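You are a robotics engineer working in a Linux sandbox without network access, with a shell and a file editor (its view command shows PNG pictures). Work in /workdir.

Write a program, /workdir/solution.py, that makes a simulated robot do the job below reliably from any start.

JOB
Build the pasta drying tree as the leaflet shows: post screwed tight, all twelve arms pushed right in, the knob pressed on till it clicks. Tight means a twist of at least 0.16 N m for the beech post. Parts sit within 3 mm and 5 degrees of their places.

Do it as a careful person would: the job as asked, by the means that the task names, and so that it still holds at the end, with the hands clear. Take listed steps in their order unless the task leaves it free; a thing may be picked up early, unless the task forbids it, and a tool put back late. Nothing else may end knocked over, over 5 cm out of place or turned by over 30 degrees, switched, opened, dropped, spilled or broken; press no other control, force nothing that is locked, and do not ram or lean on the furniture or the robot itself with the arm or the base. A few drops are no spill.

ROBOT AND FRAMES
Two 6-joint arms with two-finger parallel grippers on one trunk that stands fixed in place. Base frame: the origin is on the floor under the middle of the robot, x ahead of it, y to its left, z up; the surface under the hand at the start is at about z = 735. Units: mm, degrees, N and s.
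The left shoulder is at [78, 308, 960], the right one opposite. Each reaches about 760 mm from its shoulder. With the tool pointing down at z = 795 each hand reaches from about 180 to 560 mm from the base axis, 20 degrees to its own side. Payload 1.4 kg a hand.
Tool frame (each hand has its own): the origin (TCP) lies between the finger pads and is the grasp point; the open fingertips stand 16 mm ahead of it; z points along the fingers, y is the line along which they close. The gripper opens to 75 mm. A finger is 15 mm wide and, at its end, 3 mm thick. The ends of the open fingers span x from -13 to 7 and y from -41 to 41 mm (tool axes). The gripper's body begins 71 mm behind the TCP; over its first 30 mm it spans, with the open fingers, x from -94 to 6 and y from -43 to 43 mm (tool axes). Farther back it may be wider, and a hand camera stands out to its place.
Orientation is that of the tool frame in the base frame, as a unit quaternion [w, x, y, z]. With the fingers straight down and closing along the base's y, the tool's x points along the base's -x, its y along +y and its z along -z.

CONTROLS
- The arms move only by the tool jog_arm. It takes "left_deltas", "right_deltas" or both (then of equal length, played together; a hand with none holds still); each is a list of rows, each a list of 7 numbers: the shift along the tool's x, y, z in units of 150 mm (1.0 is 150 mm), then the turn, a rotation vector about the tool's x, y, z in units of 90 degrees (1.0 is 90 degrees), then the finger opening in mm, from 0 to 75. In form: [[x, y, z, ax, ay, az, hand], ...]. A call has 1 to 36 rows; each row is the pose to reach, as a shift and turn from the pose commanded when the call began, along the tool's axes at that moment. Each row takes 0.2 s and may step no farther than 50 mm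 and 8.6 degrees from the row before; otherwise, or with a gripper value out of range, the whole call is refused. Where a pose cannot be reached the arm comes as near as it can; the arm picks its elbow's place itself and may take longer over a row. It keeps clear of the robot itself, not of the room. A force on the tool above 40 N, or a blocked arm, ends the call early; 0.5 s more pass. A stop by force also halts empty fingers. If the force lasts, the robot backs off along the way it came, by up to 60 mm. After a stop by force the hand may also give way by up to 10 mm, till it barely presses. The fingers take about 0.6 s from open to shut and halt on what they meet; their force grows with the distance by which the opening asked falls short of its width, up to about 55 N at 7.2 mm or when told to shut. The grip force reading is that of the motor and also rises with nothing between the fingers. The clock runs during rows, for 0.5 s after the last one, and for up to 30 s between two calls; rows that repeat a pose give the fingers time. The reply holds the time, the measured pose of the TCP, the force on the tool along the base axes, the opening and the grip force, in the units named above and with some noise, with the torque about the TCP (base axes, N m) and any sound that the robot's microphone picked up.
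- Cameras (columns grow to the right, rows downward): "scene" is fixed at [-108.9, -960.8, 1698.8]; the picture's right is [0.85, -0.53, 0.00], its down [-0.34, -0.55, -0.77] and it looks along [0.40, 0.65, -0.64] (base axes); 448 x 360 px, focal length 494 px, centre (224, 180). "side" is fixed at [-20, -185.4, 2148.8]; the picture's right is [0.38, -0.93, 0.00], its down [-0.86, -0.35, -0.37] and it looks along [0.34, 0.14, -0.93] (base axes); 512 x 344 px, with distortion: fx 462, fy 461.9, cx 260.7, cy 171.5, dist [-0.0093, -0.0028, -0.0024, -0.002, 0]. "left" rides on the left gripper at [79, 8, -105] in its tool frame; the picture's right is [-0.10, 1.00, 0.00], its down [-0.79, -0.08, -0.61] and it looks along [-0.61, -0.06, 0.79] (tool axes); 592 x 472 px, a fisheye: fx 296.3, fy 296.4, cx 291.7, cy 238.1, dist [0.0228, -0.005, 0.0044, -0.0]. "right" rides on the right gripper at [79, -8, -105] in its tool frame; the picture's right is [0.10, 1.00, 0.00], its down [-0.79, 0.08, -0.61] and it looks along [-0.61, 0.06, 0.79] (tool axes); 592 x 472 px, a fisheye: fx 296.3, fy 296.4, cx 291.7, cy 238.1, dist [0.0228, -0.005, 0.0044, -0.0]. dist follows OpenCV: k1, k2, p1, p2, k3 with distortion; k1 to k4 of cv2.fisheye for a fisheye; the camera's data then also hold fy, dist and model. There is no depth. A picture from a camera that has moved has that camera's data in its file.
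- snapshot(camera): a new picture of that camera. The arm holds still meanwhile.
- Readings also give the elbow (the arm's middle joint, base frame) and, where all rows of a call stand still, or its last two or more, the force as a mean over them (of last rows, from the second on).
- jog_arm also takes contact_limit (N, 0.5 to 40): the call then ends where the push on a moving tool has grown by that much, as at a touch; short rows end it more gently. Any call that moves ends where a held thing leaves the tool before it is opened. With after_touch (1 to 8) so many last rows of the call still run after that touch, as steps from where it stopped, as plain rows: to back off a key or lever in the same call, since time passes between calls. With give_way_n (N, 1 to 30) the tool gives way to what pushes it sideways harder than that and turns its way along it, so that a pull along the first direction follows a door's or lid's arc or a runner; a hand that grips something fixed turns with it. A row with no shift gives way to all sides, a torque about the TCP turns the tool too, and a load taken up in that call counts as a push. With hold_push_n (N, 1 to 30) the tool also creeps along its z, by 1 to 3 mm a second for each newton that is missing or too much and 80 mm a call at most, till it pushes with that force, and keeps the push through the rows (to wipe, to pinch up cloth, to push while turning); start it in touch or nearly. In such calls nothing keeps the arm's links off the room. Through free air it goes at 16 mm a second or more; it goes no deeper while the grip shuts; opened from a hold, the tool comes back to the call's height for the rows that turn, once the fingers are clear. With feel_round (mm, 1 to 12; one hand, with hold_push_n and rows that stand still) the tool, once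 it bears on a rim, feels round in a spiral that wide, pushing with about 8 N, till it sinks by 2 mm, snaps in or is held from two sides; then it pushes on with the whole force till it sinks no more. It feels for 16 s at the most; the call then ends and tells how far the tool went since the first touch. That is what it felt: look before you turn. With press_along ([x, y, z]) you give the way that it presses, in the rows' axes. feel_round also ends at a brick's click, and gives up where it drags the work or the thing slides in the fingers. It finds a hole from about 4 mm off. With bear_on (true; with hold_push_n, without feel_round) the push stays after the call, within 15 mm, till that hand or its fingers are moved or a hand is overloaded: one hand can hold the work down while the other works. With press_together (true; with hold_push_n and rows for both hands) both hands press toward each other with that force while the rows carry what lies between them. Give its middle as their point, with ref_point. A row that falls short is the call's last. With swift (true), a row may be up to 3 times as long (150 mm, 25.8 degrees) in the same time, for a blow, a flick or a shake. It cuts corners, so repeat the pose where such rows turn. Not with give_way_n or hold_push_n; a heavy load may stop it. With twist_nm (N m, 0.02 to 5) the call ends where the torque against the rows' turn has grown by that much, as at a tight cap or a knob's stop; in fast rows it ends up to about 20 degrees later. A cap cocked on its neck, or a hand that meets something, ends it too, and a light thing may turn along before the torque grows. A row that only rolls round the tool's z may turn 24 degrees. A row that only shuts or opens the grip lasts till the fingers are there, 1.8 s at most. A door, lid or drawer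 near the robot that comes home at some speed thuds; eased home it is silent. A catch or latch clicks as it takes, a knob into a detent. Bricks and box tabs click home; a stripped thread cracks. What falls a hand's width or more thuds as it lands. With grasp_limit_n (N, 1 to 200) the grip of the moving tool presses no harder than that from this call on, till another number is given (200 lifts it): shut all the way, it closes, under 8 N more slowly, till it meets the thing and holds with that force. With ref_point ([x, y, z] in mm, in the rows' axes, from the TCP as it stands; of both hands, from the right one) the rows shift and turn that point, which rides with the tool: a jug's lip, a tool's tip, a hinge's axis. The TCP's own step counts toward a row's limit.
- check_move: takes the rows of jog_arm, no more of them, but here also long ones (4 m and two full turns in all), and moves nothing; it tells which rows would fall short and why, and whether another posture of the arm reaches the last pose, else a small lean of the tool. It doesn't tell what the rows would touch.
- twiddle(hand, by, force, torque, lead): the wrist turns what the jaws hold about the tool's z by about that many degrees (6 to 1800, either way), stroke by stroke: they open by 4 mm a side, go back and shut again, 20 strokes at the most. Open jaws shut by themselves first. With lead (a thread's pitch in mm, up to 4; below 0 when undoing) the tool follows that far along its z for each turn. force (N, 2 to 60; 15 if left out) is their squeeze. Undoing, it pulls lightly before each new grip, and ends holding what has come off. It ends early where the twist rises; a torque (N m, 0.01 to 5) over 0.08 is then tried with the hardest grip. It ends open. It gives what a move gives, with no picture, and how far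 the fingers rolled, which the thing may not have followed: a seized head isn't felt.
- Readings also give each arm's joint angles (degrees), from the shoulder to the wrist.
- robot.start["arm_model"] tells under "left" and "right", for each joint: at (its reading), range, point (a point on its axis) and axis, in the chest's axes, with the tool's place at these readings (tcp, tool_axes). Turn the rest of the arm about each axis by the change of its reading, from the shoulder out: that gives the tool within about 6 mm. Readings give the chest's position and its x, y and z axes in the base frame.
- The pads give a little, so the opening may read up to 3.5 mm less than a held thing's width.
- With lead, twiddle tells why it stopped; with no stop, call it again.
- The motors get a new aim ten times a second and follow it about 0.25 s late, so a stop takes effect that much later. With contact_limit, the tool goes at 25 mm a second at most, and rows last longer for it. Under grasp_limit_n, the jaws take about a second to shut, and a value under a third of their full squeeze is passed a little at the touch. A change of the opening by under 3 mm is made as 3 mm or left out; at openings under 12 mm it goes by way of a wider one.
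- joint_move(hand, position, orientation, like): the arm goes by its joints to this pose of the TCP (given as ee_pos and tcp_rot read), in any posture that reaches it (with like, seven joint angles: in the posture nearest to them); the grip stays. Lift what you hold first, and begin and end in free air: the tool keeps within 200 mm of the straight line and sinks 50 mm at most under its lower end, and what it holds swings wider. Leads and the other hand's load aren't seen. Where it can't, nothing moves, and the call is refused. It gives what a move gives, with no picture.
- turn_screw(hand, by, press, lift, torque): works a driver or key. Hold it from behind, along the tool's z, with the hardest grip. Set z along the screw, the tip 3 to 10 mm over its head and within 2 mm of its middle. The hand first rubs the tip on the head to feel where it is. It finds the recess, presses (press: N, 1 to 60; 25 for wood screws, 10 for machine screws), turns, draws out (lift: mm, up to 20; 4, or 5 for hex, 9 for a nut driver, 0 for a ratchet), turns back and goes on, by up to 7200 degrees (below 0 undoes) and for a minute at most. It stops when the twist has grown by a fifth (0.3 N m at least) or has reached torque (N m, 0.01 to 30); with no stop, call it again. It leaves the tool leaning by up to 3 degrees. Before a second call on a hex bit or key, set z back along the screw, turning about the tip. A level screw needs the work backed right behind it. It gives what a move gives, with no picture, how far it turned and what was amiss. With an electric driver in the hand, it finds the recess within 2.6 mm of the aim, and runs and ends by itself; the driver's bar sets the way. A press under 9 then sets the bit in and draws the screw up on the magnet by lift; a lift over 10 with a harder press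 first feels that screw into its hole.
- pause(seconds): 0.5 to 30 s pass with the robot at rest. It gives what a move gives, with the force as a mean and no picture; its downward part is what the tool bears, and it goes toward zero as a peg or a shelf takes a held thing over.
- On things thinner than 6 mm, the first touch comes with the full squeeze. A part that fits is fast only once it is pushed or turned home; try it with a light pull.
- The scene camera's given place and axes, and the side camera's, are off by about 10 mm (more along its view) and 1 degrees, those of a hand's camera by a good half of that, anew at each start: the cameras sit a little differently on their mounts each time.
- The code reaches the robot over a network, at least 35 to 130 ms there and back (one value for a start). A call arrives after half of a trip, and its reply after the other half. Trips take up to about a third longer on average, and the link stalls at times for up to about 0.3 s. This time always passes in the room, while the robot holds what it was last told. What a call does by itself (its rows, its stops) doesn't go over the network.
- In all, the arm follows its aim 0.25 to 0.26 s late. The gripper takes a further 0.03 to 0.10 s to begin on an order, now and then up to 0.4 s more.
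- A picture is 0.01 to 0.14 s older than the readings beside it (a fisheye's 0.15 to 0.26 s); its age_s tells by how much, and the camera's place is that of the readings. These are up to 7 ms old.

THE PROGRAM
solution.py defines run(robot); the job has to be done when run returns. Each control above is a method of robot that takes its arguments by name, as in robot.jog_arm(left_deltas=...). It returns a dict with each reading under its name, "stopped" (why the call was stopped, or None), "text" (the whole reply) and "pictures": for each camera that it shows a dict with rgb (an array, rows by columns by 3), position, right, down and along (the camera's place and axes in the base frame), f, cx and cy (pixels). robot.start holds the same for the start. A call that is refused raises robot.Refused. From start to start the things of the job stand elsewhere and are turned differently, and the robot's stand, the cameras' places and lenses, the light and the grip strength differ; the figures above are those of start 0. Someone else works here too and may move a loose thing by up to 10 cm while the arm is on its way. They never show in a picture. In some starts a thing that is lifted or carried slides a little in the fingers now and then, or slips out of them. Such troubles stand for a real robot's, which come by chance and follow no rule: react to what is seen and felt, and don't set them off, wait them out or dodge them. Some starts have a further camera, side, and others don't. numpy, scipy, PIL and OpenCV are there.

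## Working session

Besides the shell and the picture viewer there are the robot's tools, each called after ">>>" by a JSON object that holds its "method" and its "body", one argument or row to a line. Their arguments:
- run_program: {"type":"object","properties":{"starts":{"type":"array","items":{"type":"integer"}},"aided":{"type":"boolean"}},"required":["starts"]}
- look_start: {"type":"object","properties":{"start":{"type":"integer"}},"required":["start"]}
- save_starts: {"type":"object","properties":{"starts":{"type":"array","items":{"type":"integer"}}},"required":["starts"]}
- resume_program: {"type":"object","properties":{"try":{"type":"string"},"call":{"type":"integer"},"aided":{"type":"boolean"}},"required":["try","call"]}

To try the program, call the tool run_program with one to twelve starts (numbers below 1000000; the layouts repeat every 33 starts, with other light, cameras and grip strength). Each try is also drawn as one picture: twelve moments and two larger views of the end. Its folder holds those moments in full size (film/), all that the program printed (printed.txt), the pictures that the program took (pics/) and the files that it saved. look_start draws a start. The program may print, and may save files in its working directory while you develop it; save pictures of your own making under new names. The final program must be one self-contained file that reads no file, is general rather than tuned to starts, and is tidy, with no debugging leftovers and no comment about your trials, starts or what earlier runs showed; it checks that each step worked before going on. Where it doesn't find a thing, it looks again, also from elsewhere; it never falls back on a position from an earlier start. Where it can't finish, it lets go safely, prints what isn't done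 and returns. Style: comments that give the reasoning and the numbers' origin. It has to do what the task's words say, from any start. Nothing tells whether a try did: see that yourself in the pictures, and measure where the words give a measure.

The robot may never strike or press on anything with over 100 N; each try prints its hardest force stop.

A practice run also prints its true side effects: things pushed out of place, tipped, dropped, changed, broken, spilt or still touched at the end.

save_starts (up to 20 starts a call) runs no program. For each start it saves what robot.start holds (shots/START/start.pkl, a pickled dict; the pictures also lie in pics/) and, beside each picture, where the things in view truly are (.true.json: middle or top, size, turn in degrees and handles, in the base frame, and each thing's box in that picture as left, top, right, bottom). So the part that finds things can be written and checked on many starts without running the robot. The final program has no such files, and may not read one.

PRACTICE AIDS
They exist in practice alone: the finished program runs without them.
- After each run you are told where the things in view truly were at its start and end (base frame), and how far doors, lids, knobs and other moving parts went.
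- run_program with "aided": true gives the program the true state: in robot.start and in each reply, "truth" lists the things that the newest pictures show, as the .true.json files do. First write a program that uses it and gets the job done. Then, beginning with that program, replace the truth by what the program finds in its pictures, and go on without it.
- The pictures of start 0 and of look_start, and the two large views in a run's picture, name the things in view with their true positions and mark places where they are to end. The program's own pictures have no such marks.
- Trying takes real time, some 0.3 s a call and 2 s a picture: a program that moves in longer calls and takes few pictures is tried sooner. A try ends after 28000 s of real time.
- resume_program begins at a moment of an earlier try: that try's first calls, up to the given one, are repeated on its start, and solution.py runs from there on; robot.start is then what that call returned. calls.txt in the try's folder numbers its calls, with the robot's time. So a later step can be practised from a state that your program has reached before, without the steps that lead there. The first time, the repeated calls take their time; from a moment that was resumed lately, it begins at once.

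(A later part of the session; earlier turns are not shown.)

```bash
cd /workdir && sed -i "s/('stopped', 'text', 'time_s', 'pictures', 'truth')/('stopped', 'text', 'time_s', 'pictures', 'truth') and not k.startswith('stop')/" src/dev_head.py && sed -i 's/^awk/grep -E "^\\[" \/workdir\/runs\/$1\/dbg.txt | awk/; s/ \/workdir\/runs\/$1\/dbg.txt | grep -vE/ | grep -vE/' lg.sh && W=170 ./lg.sh 013_start6 12 34 "see . (dowel|post|foot|rack|fing)|holes|post "; python3 mont.py v/a.png 3 0.7 $(ls runs/013_start6/pics/*.png | sed -n 13,18p)
```

```text
[12] rack 1 [0.58, 0.66, 0.68, 0.79] [525. 387. 0.] -18
[12] rack -1 [0.82, 0.81, 0.5, 0.82] [414. -282. 0.] -34
[12] foot 1.27 [384. 36. 0.]
[12] knob 0.98 [318. -102. 0.]
[12] see l knob n=26 share=0.92 m=3 res=0.10 [-0.16 0.43 -1.32 0.62 1.18 -5.3 -0.17]
[12] see r knob n=31 share=0.87 m=1 res=0.11 [-2.75 -0.54 -0.63 -0.52 -0.94 0.81 -0.03]
[12] see l knob n=27 share=0.91 m=1 res=0.10 [0.35 -1.68 0.74 -0.14 -0.17 -0.11 -0.09]
[12] see r knob n=38 share=0.82 m=1 res=0.09 [-1.23 1.4 0.05 -0.09 -0.23 0.33 -0.03]
[12] see r knob n=22 share=0.94 m=0 res=0.09 [-0.06 0.03 0.01 -0.07 -0.29 -0.04 -0.03]
[12] spot [390. 40. 735.] 4.18 223.86 104.76
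[12] plan knob -inf None
[12] plan knob 119.31 ('left', ([337.25, -132.56, 750.5]), ([0.22, -0.1 , -0.97]), ([0.13, -0.22, -0.97]))
[13] play r rows=10 t=19.5 at [281.1 -322. 1054.1] lag [-1.9 -0.8 -0.1 -0.1 0.2 -0.6] F [1.5 -0.2 1.9] w 75.0 
[14] play l rows=13 t=22.7 at [301.1 -96.8 817.3] lag [0.6 1.4 -0.7 -0.2 -0.4 0.4] F [-0.5 1.3 0.7] w 50.1 
[15] TRUTH marbl[386,37,752,96,0] beech[319,168,766,18,95] red t[302,-193,751,-170,88]
[15] see l knob n=61 share=0.00 m=0 res=0.00 [0. 0. 0. 0. 0. 0. 0.]
[15] MISHAP ~~~~~~~~~^^^^^^^^^^^^^^
[16] play l rows=8 t=25.1 at [287.2 -92. 873.9] lag [0.1 0. 1.6 -0.1 -0.1 0.3] F [1.4 -0.8 -1.7] w 50.1 
[17] play l rows=10 t=27.7 at [282.2 319.3 1050.3] lag [-0.8 -1.6 1.1 -0.5 0.1 -0.4] F [2.3 -0.2 2.7] w 75.0 
[17] play r rows=10 t=27.7 at [280.6 -321.5 1054.2] lag [-1.5 -0.9 0. -0.1 0.2 -0.6] F [1.1 -0.8 0.9] w 75.0 
[18] TRUTH marbl[386,37,752,96,0] beech[319,168,766,18,95] red t[289,-202,751,-137,88]
[20] play l rows=9 t=30.5 at [436.8 241.4 1039.7] lag [2.1 -1.1 -0.2 0.4 -0.2 0.2] F [-2. 0.6 -1.7] w 75.0 
[20] play r rows=9 t=30.5 at [435.8 -240.6 1048.6] lag [1.9 0.8 -0.2 -0.1 -0.2 -0.3] F [-3.5 -0.5 -1.9] w 75.0 
[23] play l rows=10 t=33.5 at [343.8 143.6 1036.7] lag [-0.5 -1.8 1.1 -0.1 -0.2 -0.6] F [3.2 -2.4 2.4] w 75.0 
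[23] play r rows=10 t=33.5 at [342.5 -132.5 1045.4] lag [-1.8 -0.1 0.9 0.2 -0.2 0.4] F [0. 0.4 -1.3] w 75.0 
[26] play l rows=10 t=36.4 at [407.6 360.7 1037.7] lag [0.6 -1.9 -1.1 0. 0.1 -0.4] F [0.2 -0.4 -1.1] w 75.0 
[26] play r rows=10 t=36.4 at [403.2 -362.2 1047.6] lag [1.3 0.1 -1.5 0.3 0.2 0.5] F [-1.9 -0.3 -1.] w 75.0 
[28] see l knob n=26 share=0.00 m=0 res=0.00 [0. 0. 0. 0. 0. 0. 0.]
[28] see r knob n=31 share=0.00 m=0 res=0.00 [0. 0. 0. 0. 0. 0. 0.]
[28] see l knob n=27 share=0.00 m=0 res=0.00 [0. 0. 0. 0. 0. 0. 0.]
[28] see r knob n=38 share=0.00 m=0 res=0.00 [0. 0. 0. 0. 0. 0. 0.]
[28] see r knob n=23 share=0.00 m=0 res=0.00 [0. 0. 0. 0. 0. 0. 0.]
[28] knob 0.98 [294. -207. 0.]
[28] see l knob n=24 share=0.91 m=1 res=0.22 [-0.92 -1.02 0.1 -0.46 -0.28 5.38 -0.1]
[28] see r knob n=35 share=0.87 m=4 res=0.09 [-1.04 -2.52 -0.96 -2.02 -1.08 2.82 -0.11]
[28] see l knob n=26 share=0.86 m=1 res=0.33 [0.11 -1.56 1.03 0.36 0.62 0.29 -0.07]
[28] see r knob n=28 share=0.89 m=0 res=0.15 [-0.13 0.66 0.16 -0.11 -0.18 0.08 -0.03]
[28] spot [390. 40. 735.] 4.21 223.88 104.76
[28] plan knob -inf None
[28] plan knob 119.51 ('left', ([270. , -165.5, 750.5]), ([0.2 , -0.26, -0.94]), ([-0.01, -0.26, -0.97]))
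[29] play r rows=10 t=41.2 at [279. -322.5 1053.6] lag [-0. -0.2 0.5 -0.1 0.2 -0.3] F [3.2 0.3 1.9] w 75.0 
[30] play l rows=13 t=44.5 at [281.9 -191.5 815.2] lag [-1.5 1.4 0.8 0. -0.3 0.3] F [-0.3 1.7 -0.5] w 50.1 
[31] see l knob n=67 share=0.85 m=7 res=0.29 [0.32 2.3 0.13 1.34 1.18 1.24 0.03]
[32] play l rows=7 t=46.7 at [292.4 -205.8 759.4] lag [0.1 1.2 -0.7 0.3 0.3 0.4] F [-2.7 6.2 0.1] w 50.1 
[33] play l rows=2 t=47.9 at [292.3 -205.6 759.1] lag [0.2 1.1 -0.4 0.4 0.4 0.3] F [2.5 -5.4 2.5] w 30.6 {'grasp_limit_n': 200} 
[34] play l rows=5 t=49.1 at [291.7 -204.7 779.5] lag [0.8 0.3 0.2 -0. 0. 0.1] F [-0.5 1.1 -1.7] w 30.6 [('left hand out of reach, approached as far as the arm can', 'row
```

View /workdir/v/a.png

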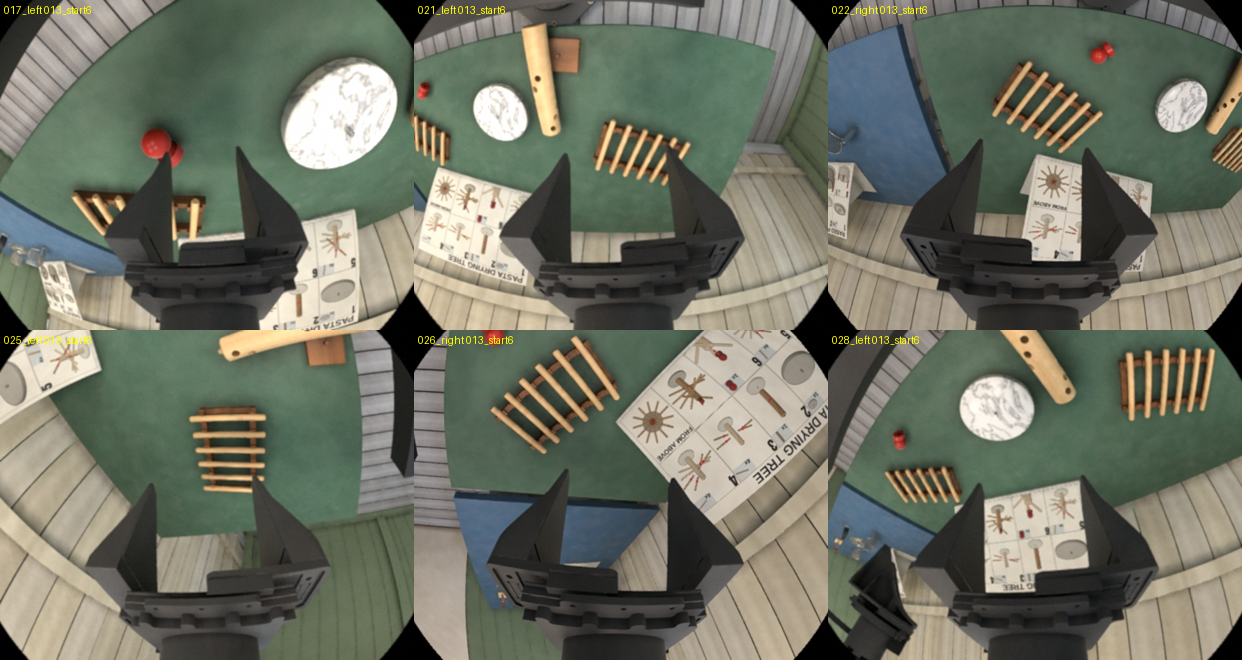

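```bash
cd /workdir && X="see . (dowel|post|rack|fing)|holes|post (l|s)|viewp"; W=180 ./lg.sh 013_start14 24 31 "$X|see . foot"; echo; W=180 ./lg.sh 013_start9 34 41 "$X|see . knob"; echo; W=180 ./lg.sh 013_start11 35 42 "$X|see . knob"; echo; W=180 ./lg.sh 013_start3 68 77 "$X|see . knob"
```

```text
[24] TRUTH marbl[498,97,752,-5,0] beech[297,180,757,-165,90] red t[447,-157,751,171,88]
[24] see r knob n=73 share=0.91 m=1 res=0.17 [-1.71 -0.28 0.08 -0.17 0.01 -1.6 0.07]
[24] plan knob 75.82 ('right', ([480., -220., 735.]), ([0.02, 0.74, -0.67]), ([0.33, -0.58, -0.74]))
[25] play r rows=13 t=41.7 at [447. -212.4 793.] lag [0. 0.5 -0.2 0.4 0.2 0.2] F [-0.8 0.3 1.2] w 51.0 
[26] see r knob n=47 share=0.85 m=9 res=0.22 [-0.45 1.57 -0.9 -1.59 0.12 -0.3 -0.09]
[27] play r rows=8 t=44.2 at [448.2 -166.4 753.3] lag [-0.1 0.6 -0.2 0. 0. 0.1] F [3.3 -1. -1.6] w 51.0 
[28] play r rows=2 t=45.9 at [448.6 -166.3 753.1] lag [-0.6 0.4 -0. -0. -0.1 0.] F [0.2 0.4 -1.] w 29.9 {'grasp_limit_n': 200} 
[29] play r rows=4 t=47.4 at [447.5 -166.5 795.8] lag [0.6 0.7 2.2 -0. -0.1 -0.] F [0.2 -1. -1.9] w 29.9 
[30] TRUTH marbl[498,97,752,-5,0] beech[297,180,757,-165,90] red t[448,-157,793,169,87]
[30] see r knob n=43 share=0.86 m=10 res=0.31 [-0.16 2.08 0.6 1.44 -0.06 0.3 -0.11]
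[31] play r rows=12 t=50.1 at [481.5 -213.6 804.2] lag [-0.2 0.6 -0.1 -0.1 0. 0.1] F [-1. -1.8 1.5] w 0.0 stopped in row 11 (right hand): the held thing left the tool; the commande
[31] MISHAP ^^^^^^^^^^^^^^^^^^^^^^^^^^^^^^^^^^^^^^^^^^^^^

[34] play r rows=10 t=53.6 at [591.5 -11.8 823.3] lag [-1.1 1.6 -1.2 0.3 -0.1 0.2] F [0.7 1.1 0.5] w 26.5 
[35] TRUTH marbl[627,13,752,-5,0] beech[397,399,924,64,3] red t[298,-301,757,-86,0]
[35] see r foot n=90 share=0.90 m=2 res=0.39 [-2.37 0.37 -1.09 -0.06 0.04 0.1 0.03]
[36] play r rows=9 t=56.2 at [624.8 7.4 778.7] lag [-1.9 1.2 -2.4 -0.1 0.3 -0.1] F [-6.1 -2.8 0.2] w 26.5 
[37] play r rows=2 t=57.1 at [622.8 7.9 775.8] lag [-1.9 2. -2. -0. 0.4 -0.3] F [3.4 1.5 2.7] w 26.4 
[38] play r rows=2 t=58.3 at [622.5 8.8 776.1] lag [-1.6 1.1 -2.3 -0.3 0.1 -0.2] F [-6.5 -3.3 0.8] w 7.0 {'grasp_limit_n': 200} 
[39] play r rows=36 t=66.1 at [410.3 -47.6 774.9] lag [-27.5 -7.1 -13.7 -1.8 6.8 1.5] F [7.7 1. 0.5] w 6.9 
[40] play r rows=7 t=67.2 at [403.8 -48.1 777.2] lag [-0.3 0.5 0.2 0. -0. 0.] F [0.5 0. 0.] w 0.0 stopped in row 1 (right hand): the held thing left the tool; the commanded pose is
[40] MISHAP on.py", line 1715, in mount_post
[41] play r rows=9 t=69.8 at [367.2 -68.1 820.2] lag [2. 0.8 2.2 0. -0.8 -0.5] F [2. 1.8 -1.4] w 18.0 

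[35] play l rows=9 t=57.5 at [485.5 92.5 840.] lag [0.6 -2.1 -1.7 -0.1 -0.1 0.2] F [-4.9 1.9 0.] w 26.1 
[36] TRUTH marbl[486,90,752,-95,0] beech[398,-396,923,160,4] red t[458,281,757,-123,0]
[36] see l foot n=67 share=1.00 m=3 res=0.07 [0.08 1.66 -1.65 0.18 0.07 0.01 -0.04]
[37] play l rows=6 t=59.6 at [487.1 91.5 781.4] lag [-0.4 -0.9 -3.3 0.1 0.1 0.2] F [-0.3 0.4 1.] w 26.1 
[38] play l rows=2 t=60.6 at [486.7 91.5 776.7] lag [-0.4 -1.7 -1.8 0.1 -0.2 0.] F [-4.5 0.8 1.2] w 26.1 
[39] play l rows=2 t=61.8 at [487.7 90.9 776.4] lag [-1.4 -1.2 -1.5 0.4 0.2 0.1] F [-0.3 1.1 1.3] w 7.0 {'grasp_limit_n': 200} 
[40] play l rows=17 t=66.0 at [411.8 28.3 776.5] lag [-21.3 2.5 -0.1 0. 5. -0.8] F [8.9 -2. 0.7] w 7.7 
[41] play l rows=8 t=68.5 at [406.6 29. 833.7] lag [-0.2 -0.4 2.6 -0.2 0.2 0.1] F [0.8 -0.7 -1.1] w 25.6 
[42] TRUTH marbl[420,35,752,-136,0] beech[398,-396,923,160,4] red t[458,281,757,-123,0]
[42] see l foot n=78 share=1.00 m=2 res=0.08 [4.86 5.59 0.68 -0.07 -0.13 0.03 0.01]
[42] MISHAP finish

[68] play r rows=9 t=95.3 at [445.6 -1.6 833.5] lag [5.6 0.5 2.6 -0.3 -0.9 -0.4] F [0.3 -0.4 1.3] w 26.0 
[69] TRUTH marbl[465,-9,752,-140,0] beech[397,394,919,29,3] red t[502,-239,757,130,0]
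[69] see r foot n=81 share=1.00 m=2 res=0.15 [0.57 -1.75 -0.31 -0.03 0.02 -0.08 -0.02]
[70] play r rows=6 t=97.2 at [459.8 -7.8 776.3] lag [4.8 -2.1 1.8 -0.3 -0.6 -0.] F [1.6 2.3 7.2] w 26.0 
[71] play r rows=2 t=98.2 at [461.7 -8.5 776.7] lag [7.6 -3.5 3.2 -0.5 -1.2 -0.3] F [-5.1 -1.2 1.7] w 26.0 
[72] play r rows=2 t=99.2 at [467.2 -10.7 777.2] lag [4.9 -2.6 4.1 -0.5 -0.9 -0.3] F [-2.2 -2.7 1.] w 26.0 
[73] play r rows=2 t=100.1 at [467. -10.9 777.1] lag [2.5 -1.6 5.1 -0.7 -0.3 -0.3] F [4.9 2.8 2.2] w 26.0 
[74] play r rows=2 t=101.2 at [466.6 -11.3 777.5] lag [3. -1.2 4.8 -0.3 -0.8 -0.3] F [-4.1 -3.5 1.1] w 6.9 {'grasp_limit_n': 200} 
[75] play r rows=14 t=104.6 at [422.6 8.9 776.4] lag [-22.7 1.2 1.1 0.8 5.7 0.1] F [4.5 -2.3 2.3] w 7.2 
[76] play r rows=8 t=107.0 at [401.4 16.2 825.2] lag [2. 1.5 7.4 0.4 -0.4 -0.3] F [1.3 0.2 -2.] w 25.1 
[77] TRUTH marbl[429,8,752,-122,0] beech[397,394,919,29,3] red t[502,-239,757,130,0]
[77] see r foot n=83 share=1.00 m=2 res=0.20 [1.53 0.55 0.76 0.18 0.13 0.01 0.01]
[77] MISHAP finish
```

```bash
cd /workdir && ls && wc -l src/*.py && cat src/p1_base.py
```

```text
build.py
cal0.py
cal1.py
cal2.py
cal2_1.pkl
cal2_22.pkl
cal2_28.pkl
cal2_29.pkl
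cal2_3.pkl
cal2_9.pkl
cal3.py
cal4.py
cal5.py
cal_0.pkl
cal_23.pkl
cal_26.pkl
cal_33.pkl
cal_66.pkl
cal_7.pkl
devwrap.py
e1.py
e2.py
e3.py
e4.py
e5.py
fakebot.py
fit0.py
geo.py
h1.py
h2.py
harness.py
hh.sh
hs.sh
kin.py
lag.py
lay.py
lg.sh
lib0.py
mont.py
pics
plot.py
rect.py
replay.py
runs
shots
solution.py
src
src_v1
src_v2
src_v3
start0
stiff.py
stiff2.py
sub.py
summ.py
sv.py
t_body.py
t_col.py
t_dim.py
t_fing.py
t_fing2.py
t_fing3.py
t_foot.py
t_kin.py
t_knob.py
t_survey.py
t_sv.py
t_track.py
v
vis0.py
    23 src/dev_head.py
    36 src/dev_tail.py
   204 src/p1_base.py
   662 src/p2_vision.py
   309 src/p3_motion.py
   187 src/p4_job.py
   428 src/p5_post.py
   232 src/p6_arms.py
  2081 total
"""Builds the pasta drying tree: post onto the foot, twelve arms level by level, then the knob.

The arms' readings are off by several degrees, so everything is measured with the hand cameras.
One Kalman filter holds the errors of both arms and the poses of the parts; each picture updates
it through the outlines of the parts' known shapes. Moves are planned in true space and turned
into the readings that get there. Units: mm, degrees, N.
"""
from collections import namedtuple

import cv2
import numpy as np
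from scipy.spatial.transform import Rotation

# Sizes of the kit, as the hand cameras measure them.
TABLE = 735.0                                   # height of the table top (task text)
FOOT_R, FOOT_RIM, FOOT_H = 75.0, 20.0, 24.0     # its top rises a little from the rim inwards
STUD_R, STUD_H = 4.0, 11.0
POST_R, POST_H, SPIGOT_R, SPIGOT_H = 22.0, 240.0, 5.0, 10.0
HOLE_Z = 100.0 + 24.0 * np.arange(6)            # six levels of two opposite holes ...
HOLE_TURN = 30.0                                # ... each turned this much from the one below
HOLE_DEPTH = 18.0
THREAD_PITCH = 3.0
DOWEL_R, DOWEL_L = 6.0, 150.0
RACK_PITCH, RACK_H = 38.0, 22.0                 # the arms lie half sunk in their racks
BALL_R, BALL_Z, COLLAR_R, COLLAR_H = 16.0, 29.0, 15.0, 12.0
BEVEL = 1.5                                     # all rims are chamfered

X, Y, Z = np.eye(3)
RAD = np.pi / 180


class Mishap(Exception):
    """A step did not work; the message says how."""


# ---------------------------------------------------------------- geometry

def norm(v):
    return np.linalg.norm(v, axis=-1)


def unit(v):
    v = np.asarray(v, float)
    return v / (norm(v)[..., None] + 1e-12)


def dot(a, b):
    return (a * b).sum(-1)


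def wrap(angle, period=360.0):
    return (angle + period / 2) % period - period / 2


def ramp(value, zero, one):
    return np.clip((value - zero) / (one - zero), 0, 1)


def heading(angle):
    """Level unit vector(s) at this azimuth."""
    a = np.asarray(angle) * RAD
    return np.stack([np.cos(a), np.sin(a), 0 * a], -1)


def azimuth(v):
    return np.arctan2(v[..., 1], v[..., 0]) / RAD


def between(a, b):
    return np.arccos(np.clip(dot(unit(a), unit(b)), -1, 1)) / RAD


def spin(axis, angle):
    """Rotation matrices about coordinate axis 0, 1 or 2."""
    a = np.asarray(angle, float) * RAD
    i, j = (axis + 1) % 3, (axis + 2) % 3
    R = np.zeros(a.shape + (3, 3))
    R[..., axis, axis] = 1
    R[..., i, i] = R[..., j, j] = np.cos(a)
    R[..., j, i], R[..., i, j] = np.sin(a), -np.sin(a)
    return R


def rot(vector):
    return cv2.Rodrigues(np.asarray(vector, float) * RAD)[0]


def rotvec(R):
    return Rotation.from_matrix(R).as_rotvec() / RAD


def frame(R=np.eye(3), p=(0, 0, 0)):
    R, p = np.asarray(R, float), np.asarray(p, float)
    T = np.zeros(np.broadcast_shapes(R.shape[:-2], p.shape[:-1]) + (4, 4))
    T[..., :3, :3], T[..., :3, 3], T[..., 3, 3] = R, p, 1
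    return T


def along(z, p=(0, 0, 0), x=Z):
    """Frame at p with this z axis, its x axis as near to x as can be."""
    z = unit(z)
    y = np.cross(z, x)
    y = unit(y if norm(y) > 1e-3 else np.cross(z, np.roll(x, 1)))
    return frame(np.column_stack([np.cross(y, z), y, z]), p)


def place(T):
    return T[..., :3, 3]


def inv(T):
    return np.linalg.inv(T)


def carry(T, points):
    return np.asarray(points) @ np.swapaxes(T[..., :3, :3], -1, -2) + (
        place(T) if T.ndim == 2 else place(T)[..., None, :])


def shifted(T, by):
    return frame(T[..., :3, :3], place(T) + by)


def nudged(T, twist):
    """T shifted by twist[:3] and turned about its own origin by twist[3:]."""
    return frame(rot(twist[3:6]) @ T[:3, :3], place(T) + twist[:3])


def swung(T, centre, vector):
    """T turned about a point."""
    return frame(rot(vector), centre) @ shifted(T, -np.asarray(centre))


def gap(A, B):
    """The twist that nudges A to B."""
    return np.r_[place(B) - place(A), rotvec(B[:3, :3] @ A[:3, :3].T)]


def to_segment(points, a, b):
    t = np.clip((points - a) @ (b - a) / (dot(b - a, b - a) + 1e-9), 0, 1)
    return norm(points - a - t[..., None] * (b - a))


# ---------------------------------------------------------------- arm model

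# Link sizes and joint ranges from robot.start["arm_model"]; the two arms are mirror images.
SHOULDER = np.array([60.0, 300.0, 960.0])       # on the first (upright) axis, level with the second
SHOULDER_OUT, UPPER_ARM, WRIST_LINK = 20.0, 264.0, 74.0
FOREARM = np.array([245.0, 0.0, 60.0])
WRIST = np.array([-44.0, 0.0, -166.3])          # where the last two axes cross, in the tool frame
LOWEST = np.array([-148.0, -88, 2, -88, 2, -118])
HIGHEST = np.array([173.0, 118, 175, 88, 178, 118])
TOOL_DOWN = np.diag([-1.0, 1, -1])


def chain(side, q):
    """Tool pose, a point on each joint axis and the axes; side is +1 (left) or -1 (right)."""
    q = np.asarray(q, float)
    yaw = spin(2, -side * q[..., 0])
    upper, fore, link = (yaw @ spin(1, a) for a in
                         (q[..., 1], q[..., 1] + q[..., 2] - 90, q[..., 1:4].sum(-1) - 180))
    hand = link @ spin(0, side * (q[..., 4] - 90))
    R = hand @ spin(2, side * q[..., 5]) @ TOOL_DOWN
    base = SHOULDER * [1, side, 1] + 0 * yaw[..., 0]
    shoulder = base + SHOULDER_OUT * yaw[..., 0]
    elbow = shoulder + UPPER_ARM * upper[..., 2]
    knuckle = elbow + fore @ FOREARM
    wrist = knuckle - WRIST_LINK * link[..., 2]
    points = np.stack([base, shoulder, elbow, knuckle, wrist, wrist], -2)
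    axes = np.stack([-side * yaw[..., 2]] + 3 * [yaw[..., 1]]
                    + [side * link[..., 0], side * hand[..., 2]], -2)
    return frame(R, wrist - R @ WRIST), points, axes


def joints_for(side, T):
    """Inverse of chain. Out of reach, the elbow angle comes out far beyond its range."""
    wrist = place(T) + T[..., :3, :3] @ WRIST - SHOULDER * [1, side, 1]
    yaw = azimuth(wrist)
    M = spin(2, -yaw) @ T[..., :3, :3] @ TOOL_DOWN
    pitch = np.arctan2(M[..., 0, 2], M[..., 2, 2])
    out = norm(wrist[..., :2]) - SHOULDER_OUT + WRIST_LINK * np.sin(pitch)
    up = wrist[..., 2] + WRIST_LINK * np.cos(pitch)
    fore = norm(FOREARM)
    cosine = (out ** 2 + up ** 2 - UPPER_ARM ** 2 - fore ** 2) / (2 * UPPER_ARM * fore)
    bend = np.arccos(np.clip(cosine, -1, 1))
    lean = np.arctan2(out, up) - np.arctan2(fore * np.sin(bend), UPPER_ARM + fore * np.cos(bend))
    j2, j3 = lean / RAD, (bend + np.arctan2(FOREARM[2], FOREARM[0])) / RAD
    return np.stack([-side * yaw, j2, np.where(cosine > 1, -90, j3), wrap(pitch / RAD + 180 - j2 - j3),
                     90 - side * np.arcsin(np.clip(M[..., 1, 2], -1, 1)) / RAD,
                     side * np.arctan2(M[..., 1, 0], M[..., 1, 1]) / RAD], -1)


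def leeway(q):
    """Degrees left to the nearest joint stop. The elbow is straight at 14, so it counts from 20."""
    return np.minimum(np.minimum(q - LOWEST, HIGHEST - q).min(-1), q[..., 2] - 20)


def weight_torques(tool, points, axes, load=0.0):
    """Gravity's torque (N m) at the joints, from rough link masses and a load in kg."""
    masses = [(1.3, points[1:3].mean(0), 2), (1.0, points[2:4].mean(0), 3),
              (0.45, 0.3 * points[3] + 0.7 * points[4], 4), (0.4, points[5], 5),
              (0.7, carry(tool, [-35, 0, -85]), 6), (load, place(tool), 5)]
    return sum(dot(axes, np.cross(at - points, -9.81e-3 * kg * Z)) * (np.arange(6) < carried_by)
               for kg, at, carried_by in masses)
```

```bash
cd /workdir && cat src/p3_motion.py
```

```text
# ---------------------------------------------------------------- moving

# The hand as balls (x, y, z, radius) in the tool frame: a finger from its inner face, then the rest.
FINGER_BALLS = np.array([[3, 1.5, 13, 3], [-4, 1.5, 13, 3], [0, 3, 1, 5], [-15, 3, 0, 5], [0, 5, -15, 6],
                         [-15, 5, -15, 6], [-30, 5, -17, 6], [-4, 9, -35, 10], [-25, 9, -35, 10],
                         [-46, 8, -36, 9], [-8, 13, -56, 14], [-37, 13, -56, 14], [-64, 11, -58, 12]])
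BODY_BALLS = np.array([[x, y, -92, 22] for x in (-15, -44, -73) for y in (-23, 23)]
                      + [[-88, y, -77, 8] for y in (-35, 0, 35)]
                      + [[-44, 0, -128, 44], [-44, 0, -166, 48], [79, 0, -105, 20], [52, 0, -118, 14],
                         [22, 0, -130, 16]])
SIGHT_BALLS = np.array([[55, 0, -50, 3], [35, 0, 0, 3]])  # the camera's view of what lies before the fingers
# Where check_move finds the robot itself: the slab that carries the arms, and round each upper arm.
SLAB_MIDDLE, SLAB_HALF, UPPER_ARM_R = 832 * Z, np.array([178.0, 443, 35]), 58.0
CLUTTER_H = 13.0                                # the post's holder, the only low thing not tracked
LEAFLET_H = 290.0
TRAVEL, BRISK, STEADY, GENTLE = 70.0, 40.0, 20.0, 6.0   # mm a row of 0.2 s; a degree counts as 5 mm
# From the lag behind the told pose: degrees that each joint gives per N m, and that friction holds it back.
GIVE = np.array([0.17, 0.15, 0.33, 3.0, 3.6, 5.7])
STICTION = np.array([0.04, 0.15, 0.1, 0.2, 0.3, 0.3])


def pointing(azimuth_, pitch, roll=0.0):
    """Tool axes for fingers that point down, raised by pitch towards this azimuth."""
    return spin(2, azimuth_) @ spin(1, -np.asarray(pitch)) @ TOOL_DOWN @ spin(2, roll)


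def backed(T, by):
    return T @ frame(p=-np.multiply.outer(by, Z))


def combinations(*values):
    return [v.ravel() for v in np.meshgrid(*values, indexing="ij")]


def cell_of(points):
    index = np.rint((points[..., :2] - GRID[0, 0, :2]) / CELL).astype(int)
    return tuple(np.moveaxis(np.clip(index, 0, np.array(GRID.shape[:2]) - 1), -1, 0))


def distance_to(cells):
    return CELL * cv2.distanceTransform(np.uint8(~cells), cv2.DIST_L2, 5)


def paced(path, pace):
    """Rows along a dense joint path, each of at most pace, easing in and out."""
    tools = chain(1, path)[0]
    steps = np.maximum(norm(np.diff(place(tools), axis=0)), 5 * np.maximum(
        norm(rotvec(tools[1:, :3, :3] @ np.swapaxes(tools[:-1, :3, :3], 1, 2))),
        1.2 * abs(np.diff(path, axis=0)).max(1)))
    run = np.r_[0, np.cumsum(steps + 1e-6)]
    count = int(np.ceil(run[-1] / pace + (1.4 if pace > GENTLE else 0)))
    sizes = np.minimum(np.minimum(np.arange(1, count + 1) * 0.55, np.arange(count, 0, -1) * 0.45), 1)
    at = run[-1] * (np.cumsum(sizes) / sizes.sum() if pace > GENTLE else np.arange(1, count + 1) / count)
    return np.column_stack([np.interp(at, run, joint) for joint in path.T])


def through(stations, count=16):
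    return np.vstack([np.linspace(a, b, count) for a, b in zip(stations, stations[1:])])


def pushing(arm, path, force):
    """The joint path told so far beyond itself that the tool, held to it, exerts this force."""
    tool, points, axes = chain(arm.side, path)
    return path + GIVE * dot(axes, np.cross(place(tool)[..., None, :] - points,
                                            np.asarray(force)[..., None, :])) / 1000


class Rig(Tracker):
    """The robot's two arms among the things: moves in true space, and pictures."""

    def __init__(self, robot):
        super().__init__()
        self.robot = robot
        self.clutter = self.leaflet = np.full(GRID.shape[:2], 1e3)     # distances seen from above
        self.variety = 0.0                      # grows after mishaps, so that plans do not repeat
        self.note(robot.start)
        for arm in self.arms:
            arm.told = arm.read

    def other(self, arm):
        return self.arms[arm is self.arms[0]]

    def held(self, arm):
        return [t for t in self.things if t.holder is arm]

    def note(self, reply):
        for arm in self.arms:
            if arm.name + "_ee_pos" in reply:
                w, x, y, z = reply[arm.name + "_tcp_rot"]
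                arm.heed(frame(Rotation.from_quat([x, y, z, w]).as_matrix(), reply[arm.name + "_ee_pos"]))
                arm.width = reply[arm.name + "_gripper_width"]
                arm.force, arm.torque = (np.array(reply[arm.name + k]) for k in ("_force", "_wrist_torque"))
        return reply

    # ---- room

    def hand_balls(self, arm, width=None, load=True):
        """Balls in the tool frame that cover the hand and what it holds."""
        finger = FINGER_BALLS + [0, (max(arm.grip, arm.width) if width is None else width) / 2, 0, 0]
        hand = [finger, finger * [1, -1, 1, 1], BODY_BALLS]
        for thing in self.held(arm) if load else []:
            for _, a, b, r in thing.solids_at(thing.pose):
                run = np.linspace(a, b, 2 + int(norm(b - a) / 15))
                inset = np.clip(np.minimum(norm(run - a), norm(run - b)), 0.7 * r, r) if norm(b - a) else r
                hand.append(np.c_[run, inset * np.ones(len(run))])
        return np.vstack(hand)

    @staticmethod
    def true_balls(arm, q, hand, rough=False):
        """Centres and radii of the hand's balls and of some along the forearm, for each joint pose."""
        tool, points, _ = chain(arm.side, q + (arm.error[OFFSET] if rough else arm.bend(q.mean(0))))
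        links = [points[:, 3] + t * (points[:, k] - points[:, 3]) for k, t in ((4, 0.5), (2, 0), (2, 0.25), (2, 0.5))]
        centres = np.concatenate([carry(tool, hand[:, :3]), np.stack(links, 1)], 1)
        return carry(arm.base(), centres), np.r_[hand[:, 3], 48, 48, 40, 40]

    @staticmethod
    def own_room(arm, q, hand):
        """The hand's distance to the robot itself, by the readings, as the robot judges it."""
        tool, points, _ = chain(arm.side, q)
        hand = np.vstack([hand, SIGHT_BALLS])
        centres = carry(tool, hand[:, :3])
        outside = abs(centres - SLAB_MIDDLE) - SLAB_HALF
        slab = norm(np.maximum(outside, 0)) + np.minimum(outside.max(-1), 0)
        way, off = unit(points[:, 2:3] - points[:, 1:2]), centres - points[:, 1:2]
        link = norm(off - np.clip(dot(off, way), -90, UPPER_ARM)[..., None] * way) - UPPER_ARM_R
        return (np.minimum(slab, link) - hand[:, 3]).min(1)

    def clearance(self, arm, q, without=(), width=None, load=True, partner=None, rough=False):
        """For each joint pose, the least distance to the table, the things and the robot.

        The other arm counts at the joint poses given as partner, else where it is.
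        """
        hand, other = self.hand_balls(arm, width, load), self.other(arm)
        centres, radii = self.true_balls(arm, q, hand, rough)
        height, cells = centres[..., 2] - TABLE, cell_of(centres)
        room = np.minimum.reduce([height, np.maximum(self.clutter[cells], height - CLUTTER_H),
                                  np.maximum(self.leaflet[cells], height - LEAFLET_H)])
        low, high = centres.min((0, 1)) - 110, centres.max((0, 1)) + 110
        for _, a, b, r in self.solids(list(without) + self.held(arm), frames=True):
            if (np.maximum(a, b) + r < low).any() or (np.minimum(a, b) - r > high).any():
                continue
            length, off = norm(b - a), centres - a
            if length:
                run = off @ unit(b - a)
                side = np.sqrt(np.maximum(np.einsum("...i,...i", off, off) - run ** 2, 0)) - r
                end = abs(run - length / 2) - length / 2
                room = np.minimum(room, np.where(np.minimum(side, end) > 0, np.hypot(side, end), np.maximum(side, end)))
            else:
                room = np.minimum(room, norm(off) - r)
        for theirs in [other.told] if partner is None else partner:
            middles, sizes = self.true_balls(other, theirs[None], self.hand_balls(other, load=False))
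            for middle, r in zip(middles[0, ::2], sizes[::2]):
                room = np.minimum(room, norm(centres - middle) - r - 12)
        return np.minimum((room - radii).min(1), self.own_room(arm, q, hand))

    def ease(self, arm, tools, without, width, backs=(0,)):
        """How comfortably an empty hand takes these poses, also backed off; -inf where it cannot."""
        q = np.array([arm.rough_reading_for(backed(tools, by)) for by in backs])
        slack = leeway(q).min(0)
        score, good = np.full(slack.shape, -np.inf), slack > 4
        if good.any():
            room = np.min([self.clearance(arm, at[good], without, width, False, (), True) for at in q], 0)
            score[good] = np.where(room > -1, np.minimum(slack[good], 20) + 4 * np.minimum(room, 6), -np.inf)
        return score + self.variety * self.random.normal(size=score.shape)

    def route(self, arm, goal, start=None, without=()):
        """A clear joint path: straight if it can be, else by the nearest of many random stations."""
        start = arm.told if start is None else start
        ends = self.clearance(arm, np.array([start, goal]), without)
        spread = np.array([18, 16, 18, 25, 20, 25])
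        tries = [[start, goal]]
        for size in np.linspace(0.3, 2, 300):
            t = np.sort(self.random.beta(0.7, 0.7, (1 + len(tries) % 3, 1)), 0)
            lean = spread * self.random.normal(size=(len(t), 6)) - [4, 12, 8, 0, 0, 0]
            stations = start + t * (goal - start) + size * (0.15 + 3.4 * t * (1 - t)) * lean
            tries.append([start, *np.clip(stations, LOWEST + [4, 4, 22, 4, 10, 4], HIGHEST - 4), goal])
        best = (-np.inf, None)
        for stations in tries:
            path = through(stations, 40 // (len(stations) - 1))
            # 20 mm is asked on the way, for cut corners and lag; near the ends only what they have.
            run = np.r_[0, np.cumsum(norm(np.diff(path, axis=0)))]
            wanted = np.minimum(20, np.minimum(ends[0] + run / 2, ends[1] + (run[-1] - run) / 2) - 2)
            spare = (self.clearance(arm, path, without) - wanted).min()
            if spare >= 0:
                return path
            best = max(best, (spare, path), key=lambda found: found[0])
        dbg("route short by", best[0], ends)  #D
        if best[0] < -12:
            raise Mishap(f"no clear way for the {arm.name} arm")
        return best[1]

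    def arc(self, arm, begin, centre, angle, shift=(0, 0, 0)):
        """The joint path of the true tool from a pose round an upright axis."""
        return np.array([arm.reading_for(shifted(swung(begin, centre, t * angle * Z), t * np.asarray(shift)))
                         for t in np.linspace(0, 1, 2 + int(abs(angle) / 5))])

    def line(self, arm, goal, start=None, relative=False):
        """The joint path of a straight move of the true tool.

        With relative, the way from the measured pose is added to the told one, so that whatever
        friction and load hold the arm back by stays allowed for.
        """
        first = arm.q if relative else arm.told if start is None else start
        begin = arm.tool(first)
        twist = gap(begin, goal)
        count = 2 + int(max(norm(twist[:3]) / 25, norm(twist[3:]) / 10))
        path = np.array([arm.reading_for(nudged(begin, t * twist)) for t in np.linspace(0, 1, count)])
        return path + (arm.told - arm.q if relative else 0)

    def within_reach(self, arm, path, width=None):
        """A joint path, cut short where it nears a joint's stop or the robot itself."""
        path = through(path, 4)
        room = np.minimum(leeway(path) - 1, self.own_room(arm, path, self.hand_balls(arm, width)))
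        return path[:np.argmax(np.r_[room, -np.inf] < min(0, room[0] - 2))]

    # ---- calls

    def play(self, moves, **options):
        """Runs rows of joint readings with their openings, {arm: [(q, grip), ...]}; False if cut short."""
        moves = {arm: rows for arm, rows in moves.items() if rows}
        length, done = max(map(len, moves.values()), default=0), 0
        moves = {arm: rows + rows[-1:] * (length - len(rows)) for arm, rows in moves.items()}
        while done < length:
            deltas, count, swift = {}, min(36, length - done), False
            for arm, rows in moves.items():
                tools = chain(arm.side, [arm.told] + [q for q, _ in rows[done:done + count]])[0]
                local = inv(tools[0]) @ tools[1:]
                turns, steps = rotvec(local[:, :3, :3]), inv(tools[:-1]) @ tools[1:]
                count = min(count, 1 + np.argmax(np.r_[norm(turns)[:-1] > 150, True]))
                swift |= norm(place(steps)).max() > 49 or norm(rotvec(steps[:, :3, :3])).max() > 8.4
                deltas[arm] = np.c_[place(local) / 150, turns / 90, [g for _, g in rows[done:done + len(local)]]]
            reply = self.note(self.robot.jog_arm(
                **{arm.name + "_deltas": rows[:count].tolist() for arm, rows in deltas.items()},
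                **options, **({"swift": True} if swift else {})))
            done += count
            short = [key for key in reply if "out of reach" in key or "as far as" in key]
            for arm, rows in moves.items():
                arm.told, arm.grip = rows[done - 1]
                if reply["stopped"] or short or "hold_push_n" in options:
                    arm.told = arm.read
            dbg_play(self, moves, reply, count, options)  #D
            self.reply = reply
            for arm in self.arms:
                if self.held(arm) and arm.width < 0.6 * self.held(arm)[0].width:
                    raise Mishap(f"the {self.held(arm)[0].name} slipped out of the {arm.name} hand")
            if reply["stopped"] or short:
                return False
        return True

    @staticmethod
    def rows(arm, path, pace, grip=None):
        return [(q, arm.grip if grip is None else grip) for q in paced(path, pace)]

    def still(self, arm, count=1, grip=None):
        return [(arm.told, arm.grip if grip is None else grip)] * count

    def travel(self, goals, grip=None, without=()):
        """Takes arms to joint readings by clear ways, empty hands with this opening."""
        for _ in range(3):
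            moves = {arm: self.rows(arm, self.route(arm, q, without=without), TRAVEL, None if self.held(arm) else grip)
                     for arm, q in goals.items()}
            if self.play({arm: rows + rows[-1:] for arm, rows in moves.items()}):
                return
        raise Mishap("an arm was stopped on its way")

    def glide(self, goals, pace=STEADY, relative=False, grip=None, **options):
        """Straight moves to true tool poses."""
        moves = {arm: self.rows(arm, self.line(arm, T, relative=relative), pace, grip)
                 for arm, T in goals.items()}
        return self.play({arm: rows + rows[-1:] for arm, rows in moves.items()}, **options)

    def settle(self, goals, within=0.7):
        """Small moves till the measured poses are the wanted ones, whatever friction holds back."""
        for _ in range(3):
            off = {arm: gap(arm.tool(), T) for arm, T in goals.items()}
            late = {arm: T for arm, T in goals.items() if norm(off[arm] * [1, 1, 1, 1.5, 1.5, 1.5]) > within}
            if not late or not self.glide(late, GENTLE, relative=True):
                break

    def squeeze(self, openings, **options):
        """Opens or shuts the fingers; such a row lasts till they are there."""
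        self.play({arm: self.still(arm, 2, grip) for arm, grip in openings.items()}, **options)

    def picture(self, arm):
        view = View(arm, self.robot.snapshot(camera=arm.name)["pictures"][arm.name])
        self.drift(arm, view.q)
        return view

    def look(self, arm, *things):
        """A picture, and how well each of these things fits it. Only the first may have moved far."""
        view = self.picture(arm)
        return view, [self.see(view, thing, doubt=thing is things[0]) for thing in things]

    def viewpoint(self, arm, target, back, unlike=(), partner=None):
        """Joint readings that point the hand at a target from a free side, across these azimuths."""
        turn, pitch, roll = combinations(np.arange(-180, 180, 15), (25, 40, 55, 70), (0, -40, 40, -80, 80))
        tools = backed(frame(pointing(turn, pitch, roll), target), back)
        q = arm.rough_reading_for(tools)
        cost = (norm(q - arm.told) / 12 + abs(roll) / 8 + abs(pitch - 50) / 3 + 2 * np.maximum(0, 15 - leeway(q))
                + sum(weight * np.cos((turn - angle) * RAD) ** 6 for angle, weight in unlike))
        good = np.flatnonzero(leeway(q) > 5)
        room = self.clearance(arm, q[good], width=75, partner=partner) if len(good) else np.zeros(1)
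        if room.max() < 12:
            raise Mishap(f"no place for the {arm.name} camera")
        best = good[np.argmin(cost[good] + np.where(room > 12, np.maximum(0, 35 - room), np.inf))]
        dbg("viewpoint", turn[best], pitch[best], roll[best], cost[best], unlike)  #D
        return arm.reading_for(tools[best])
```

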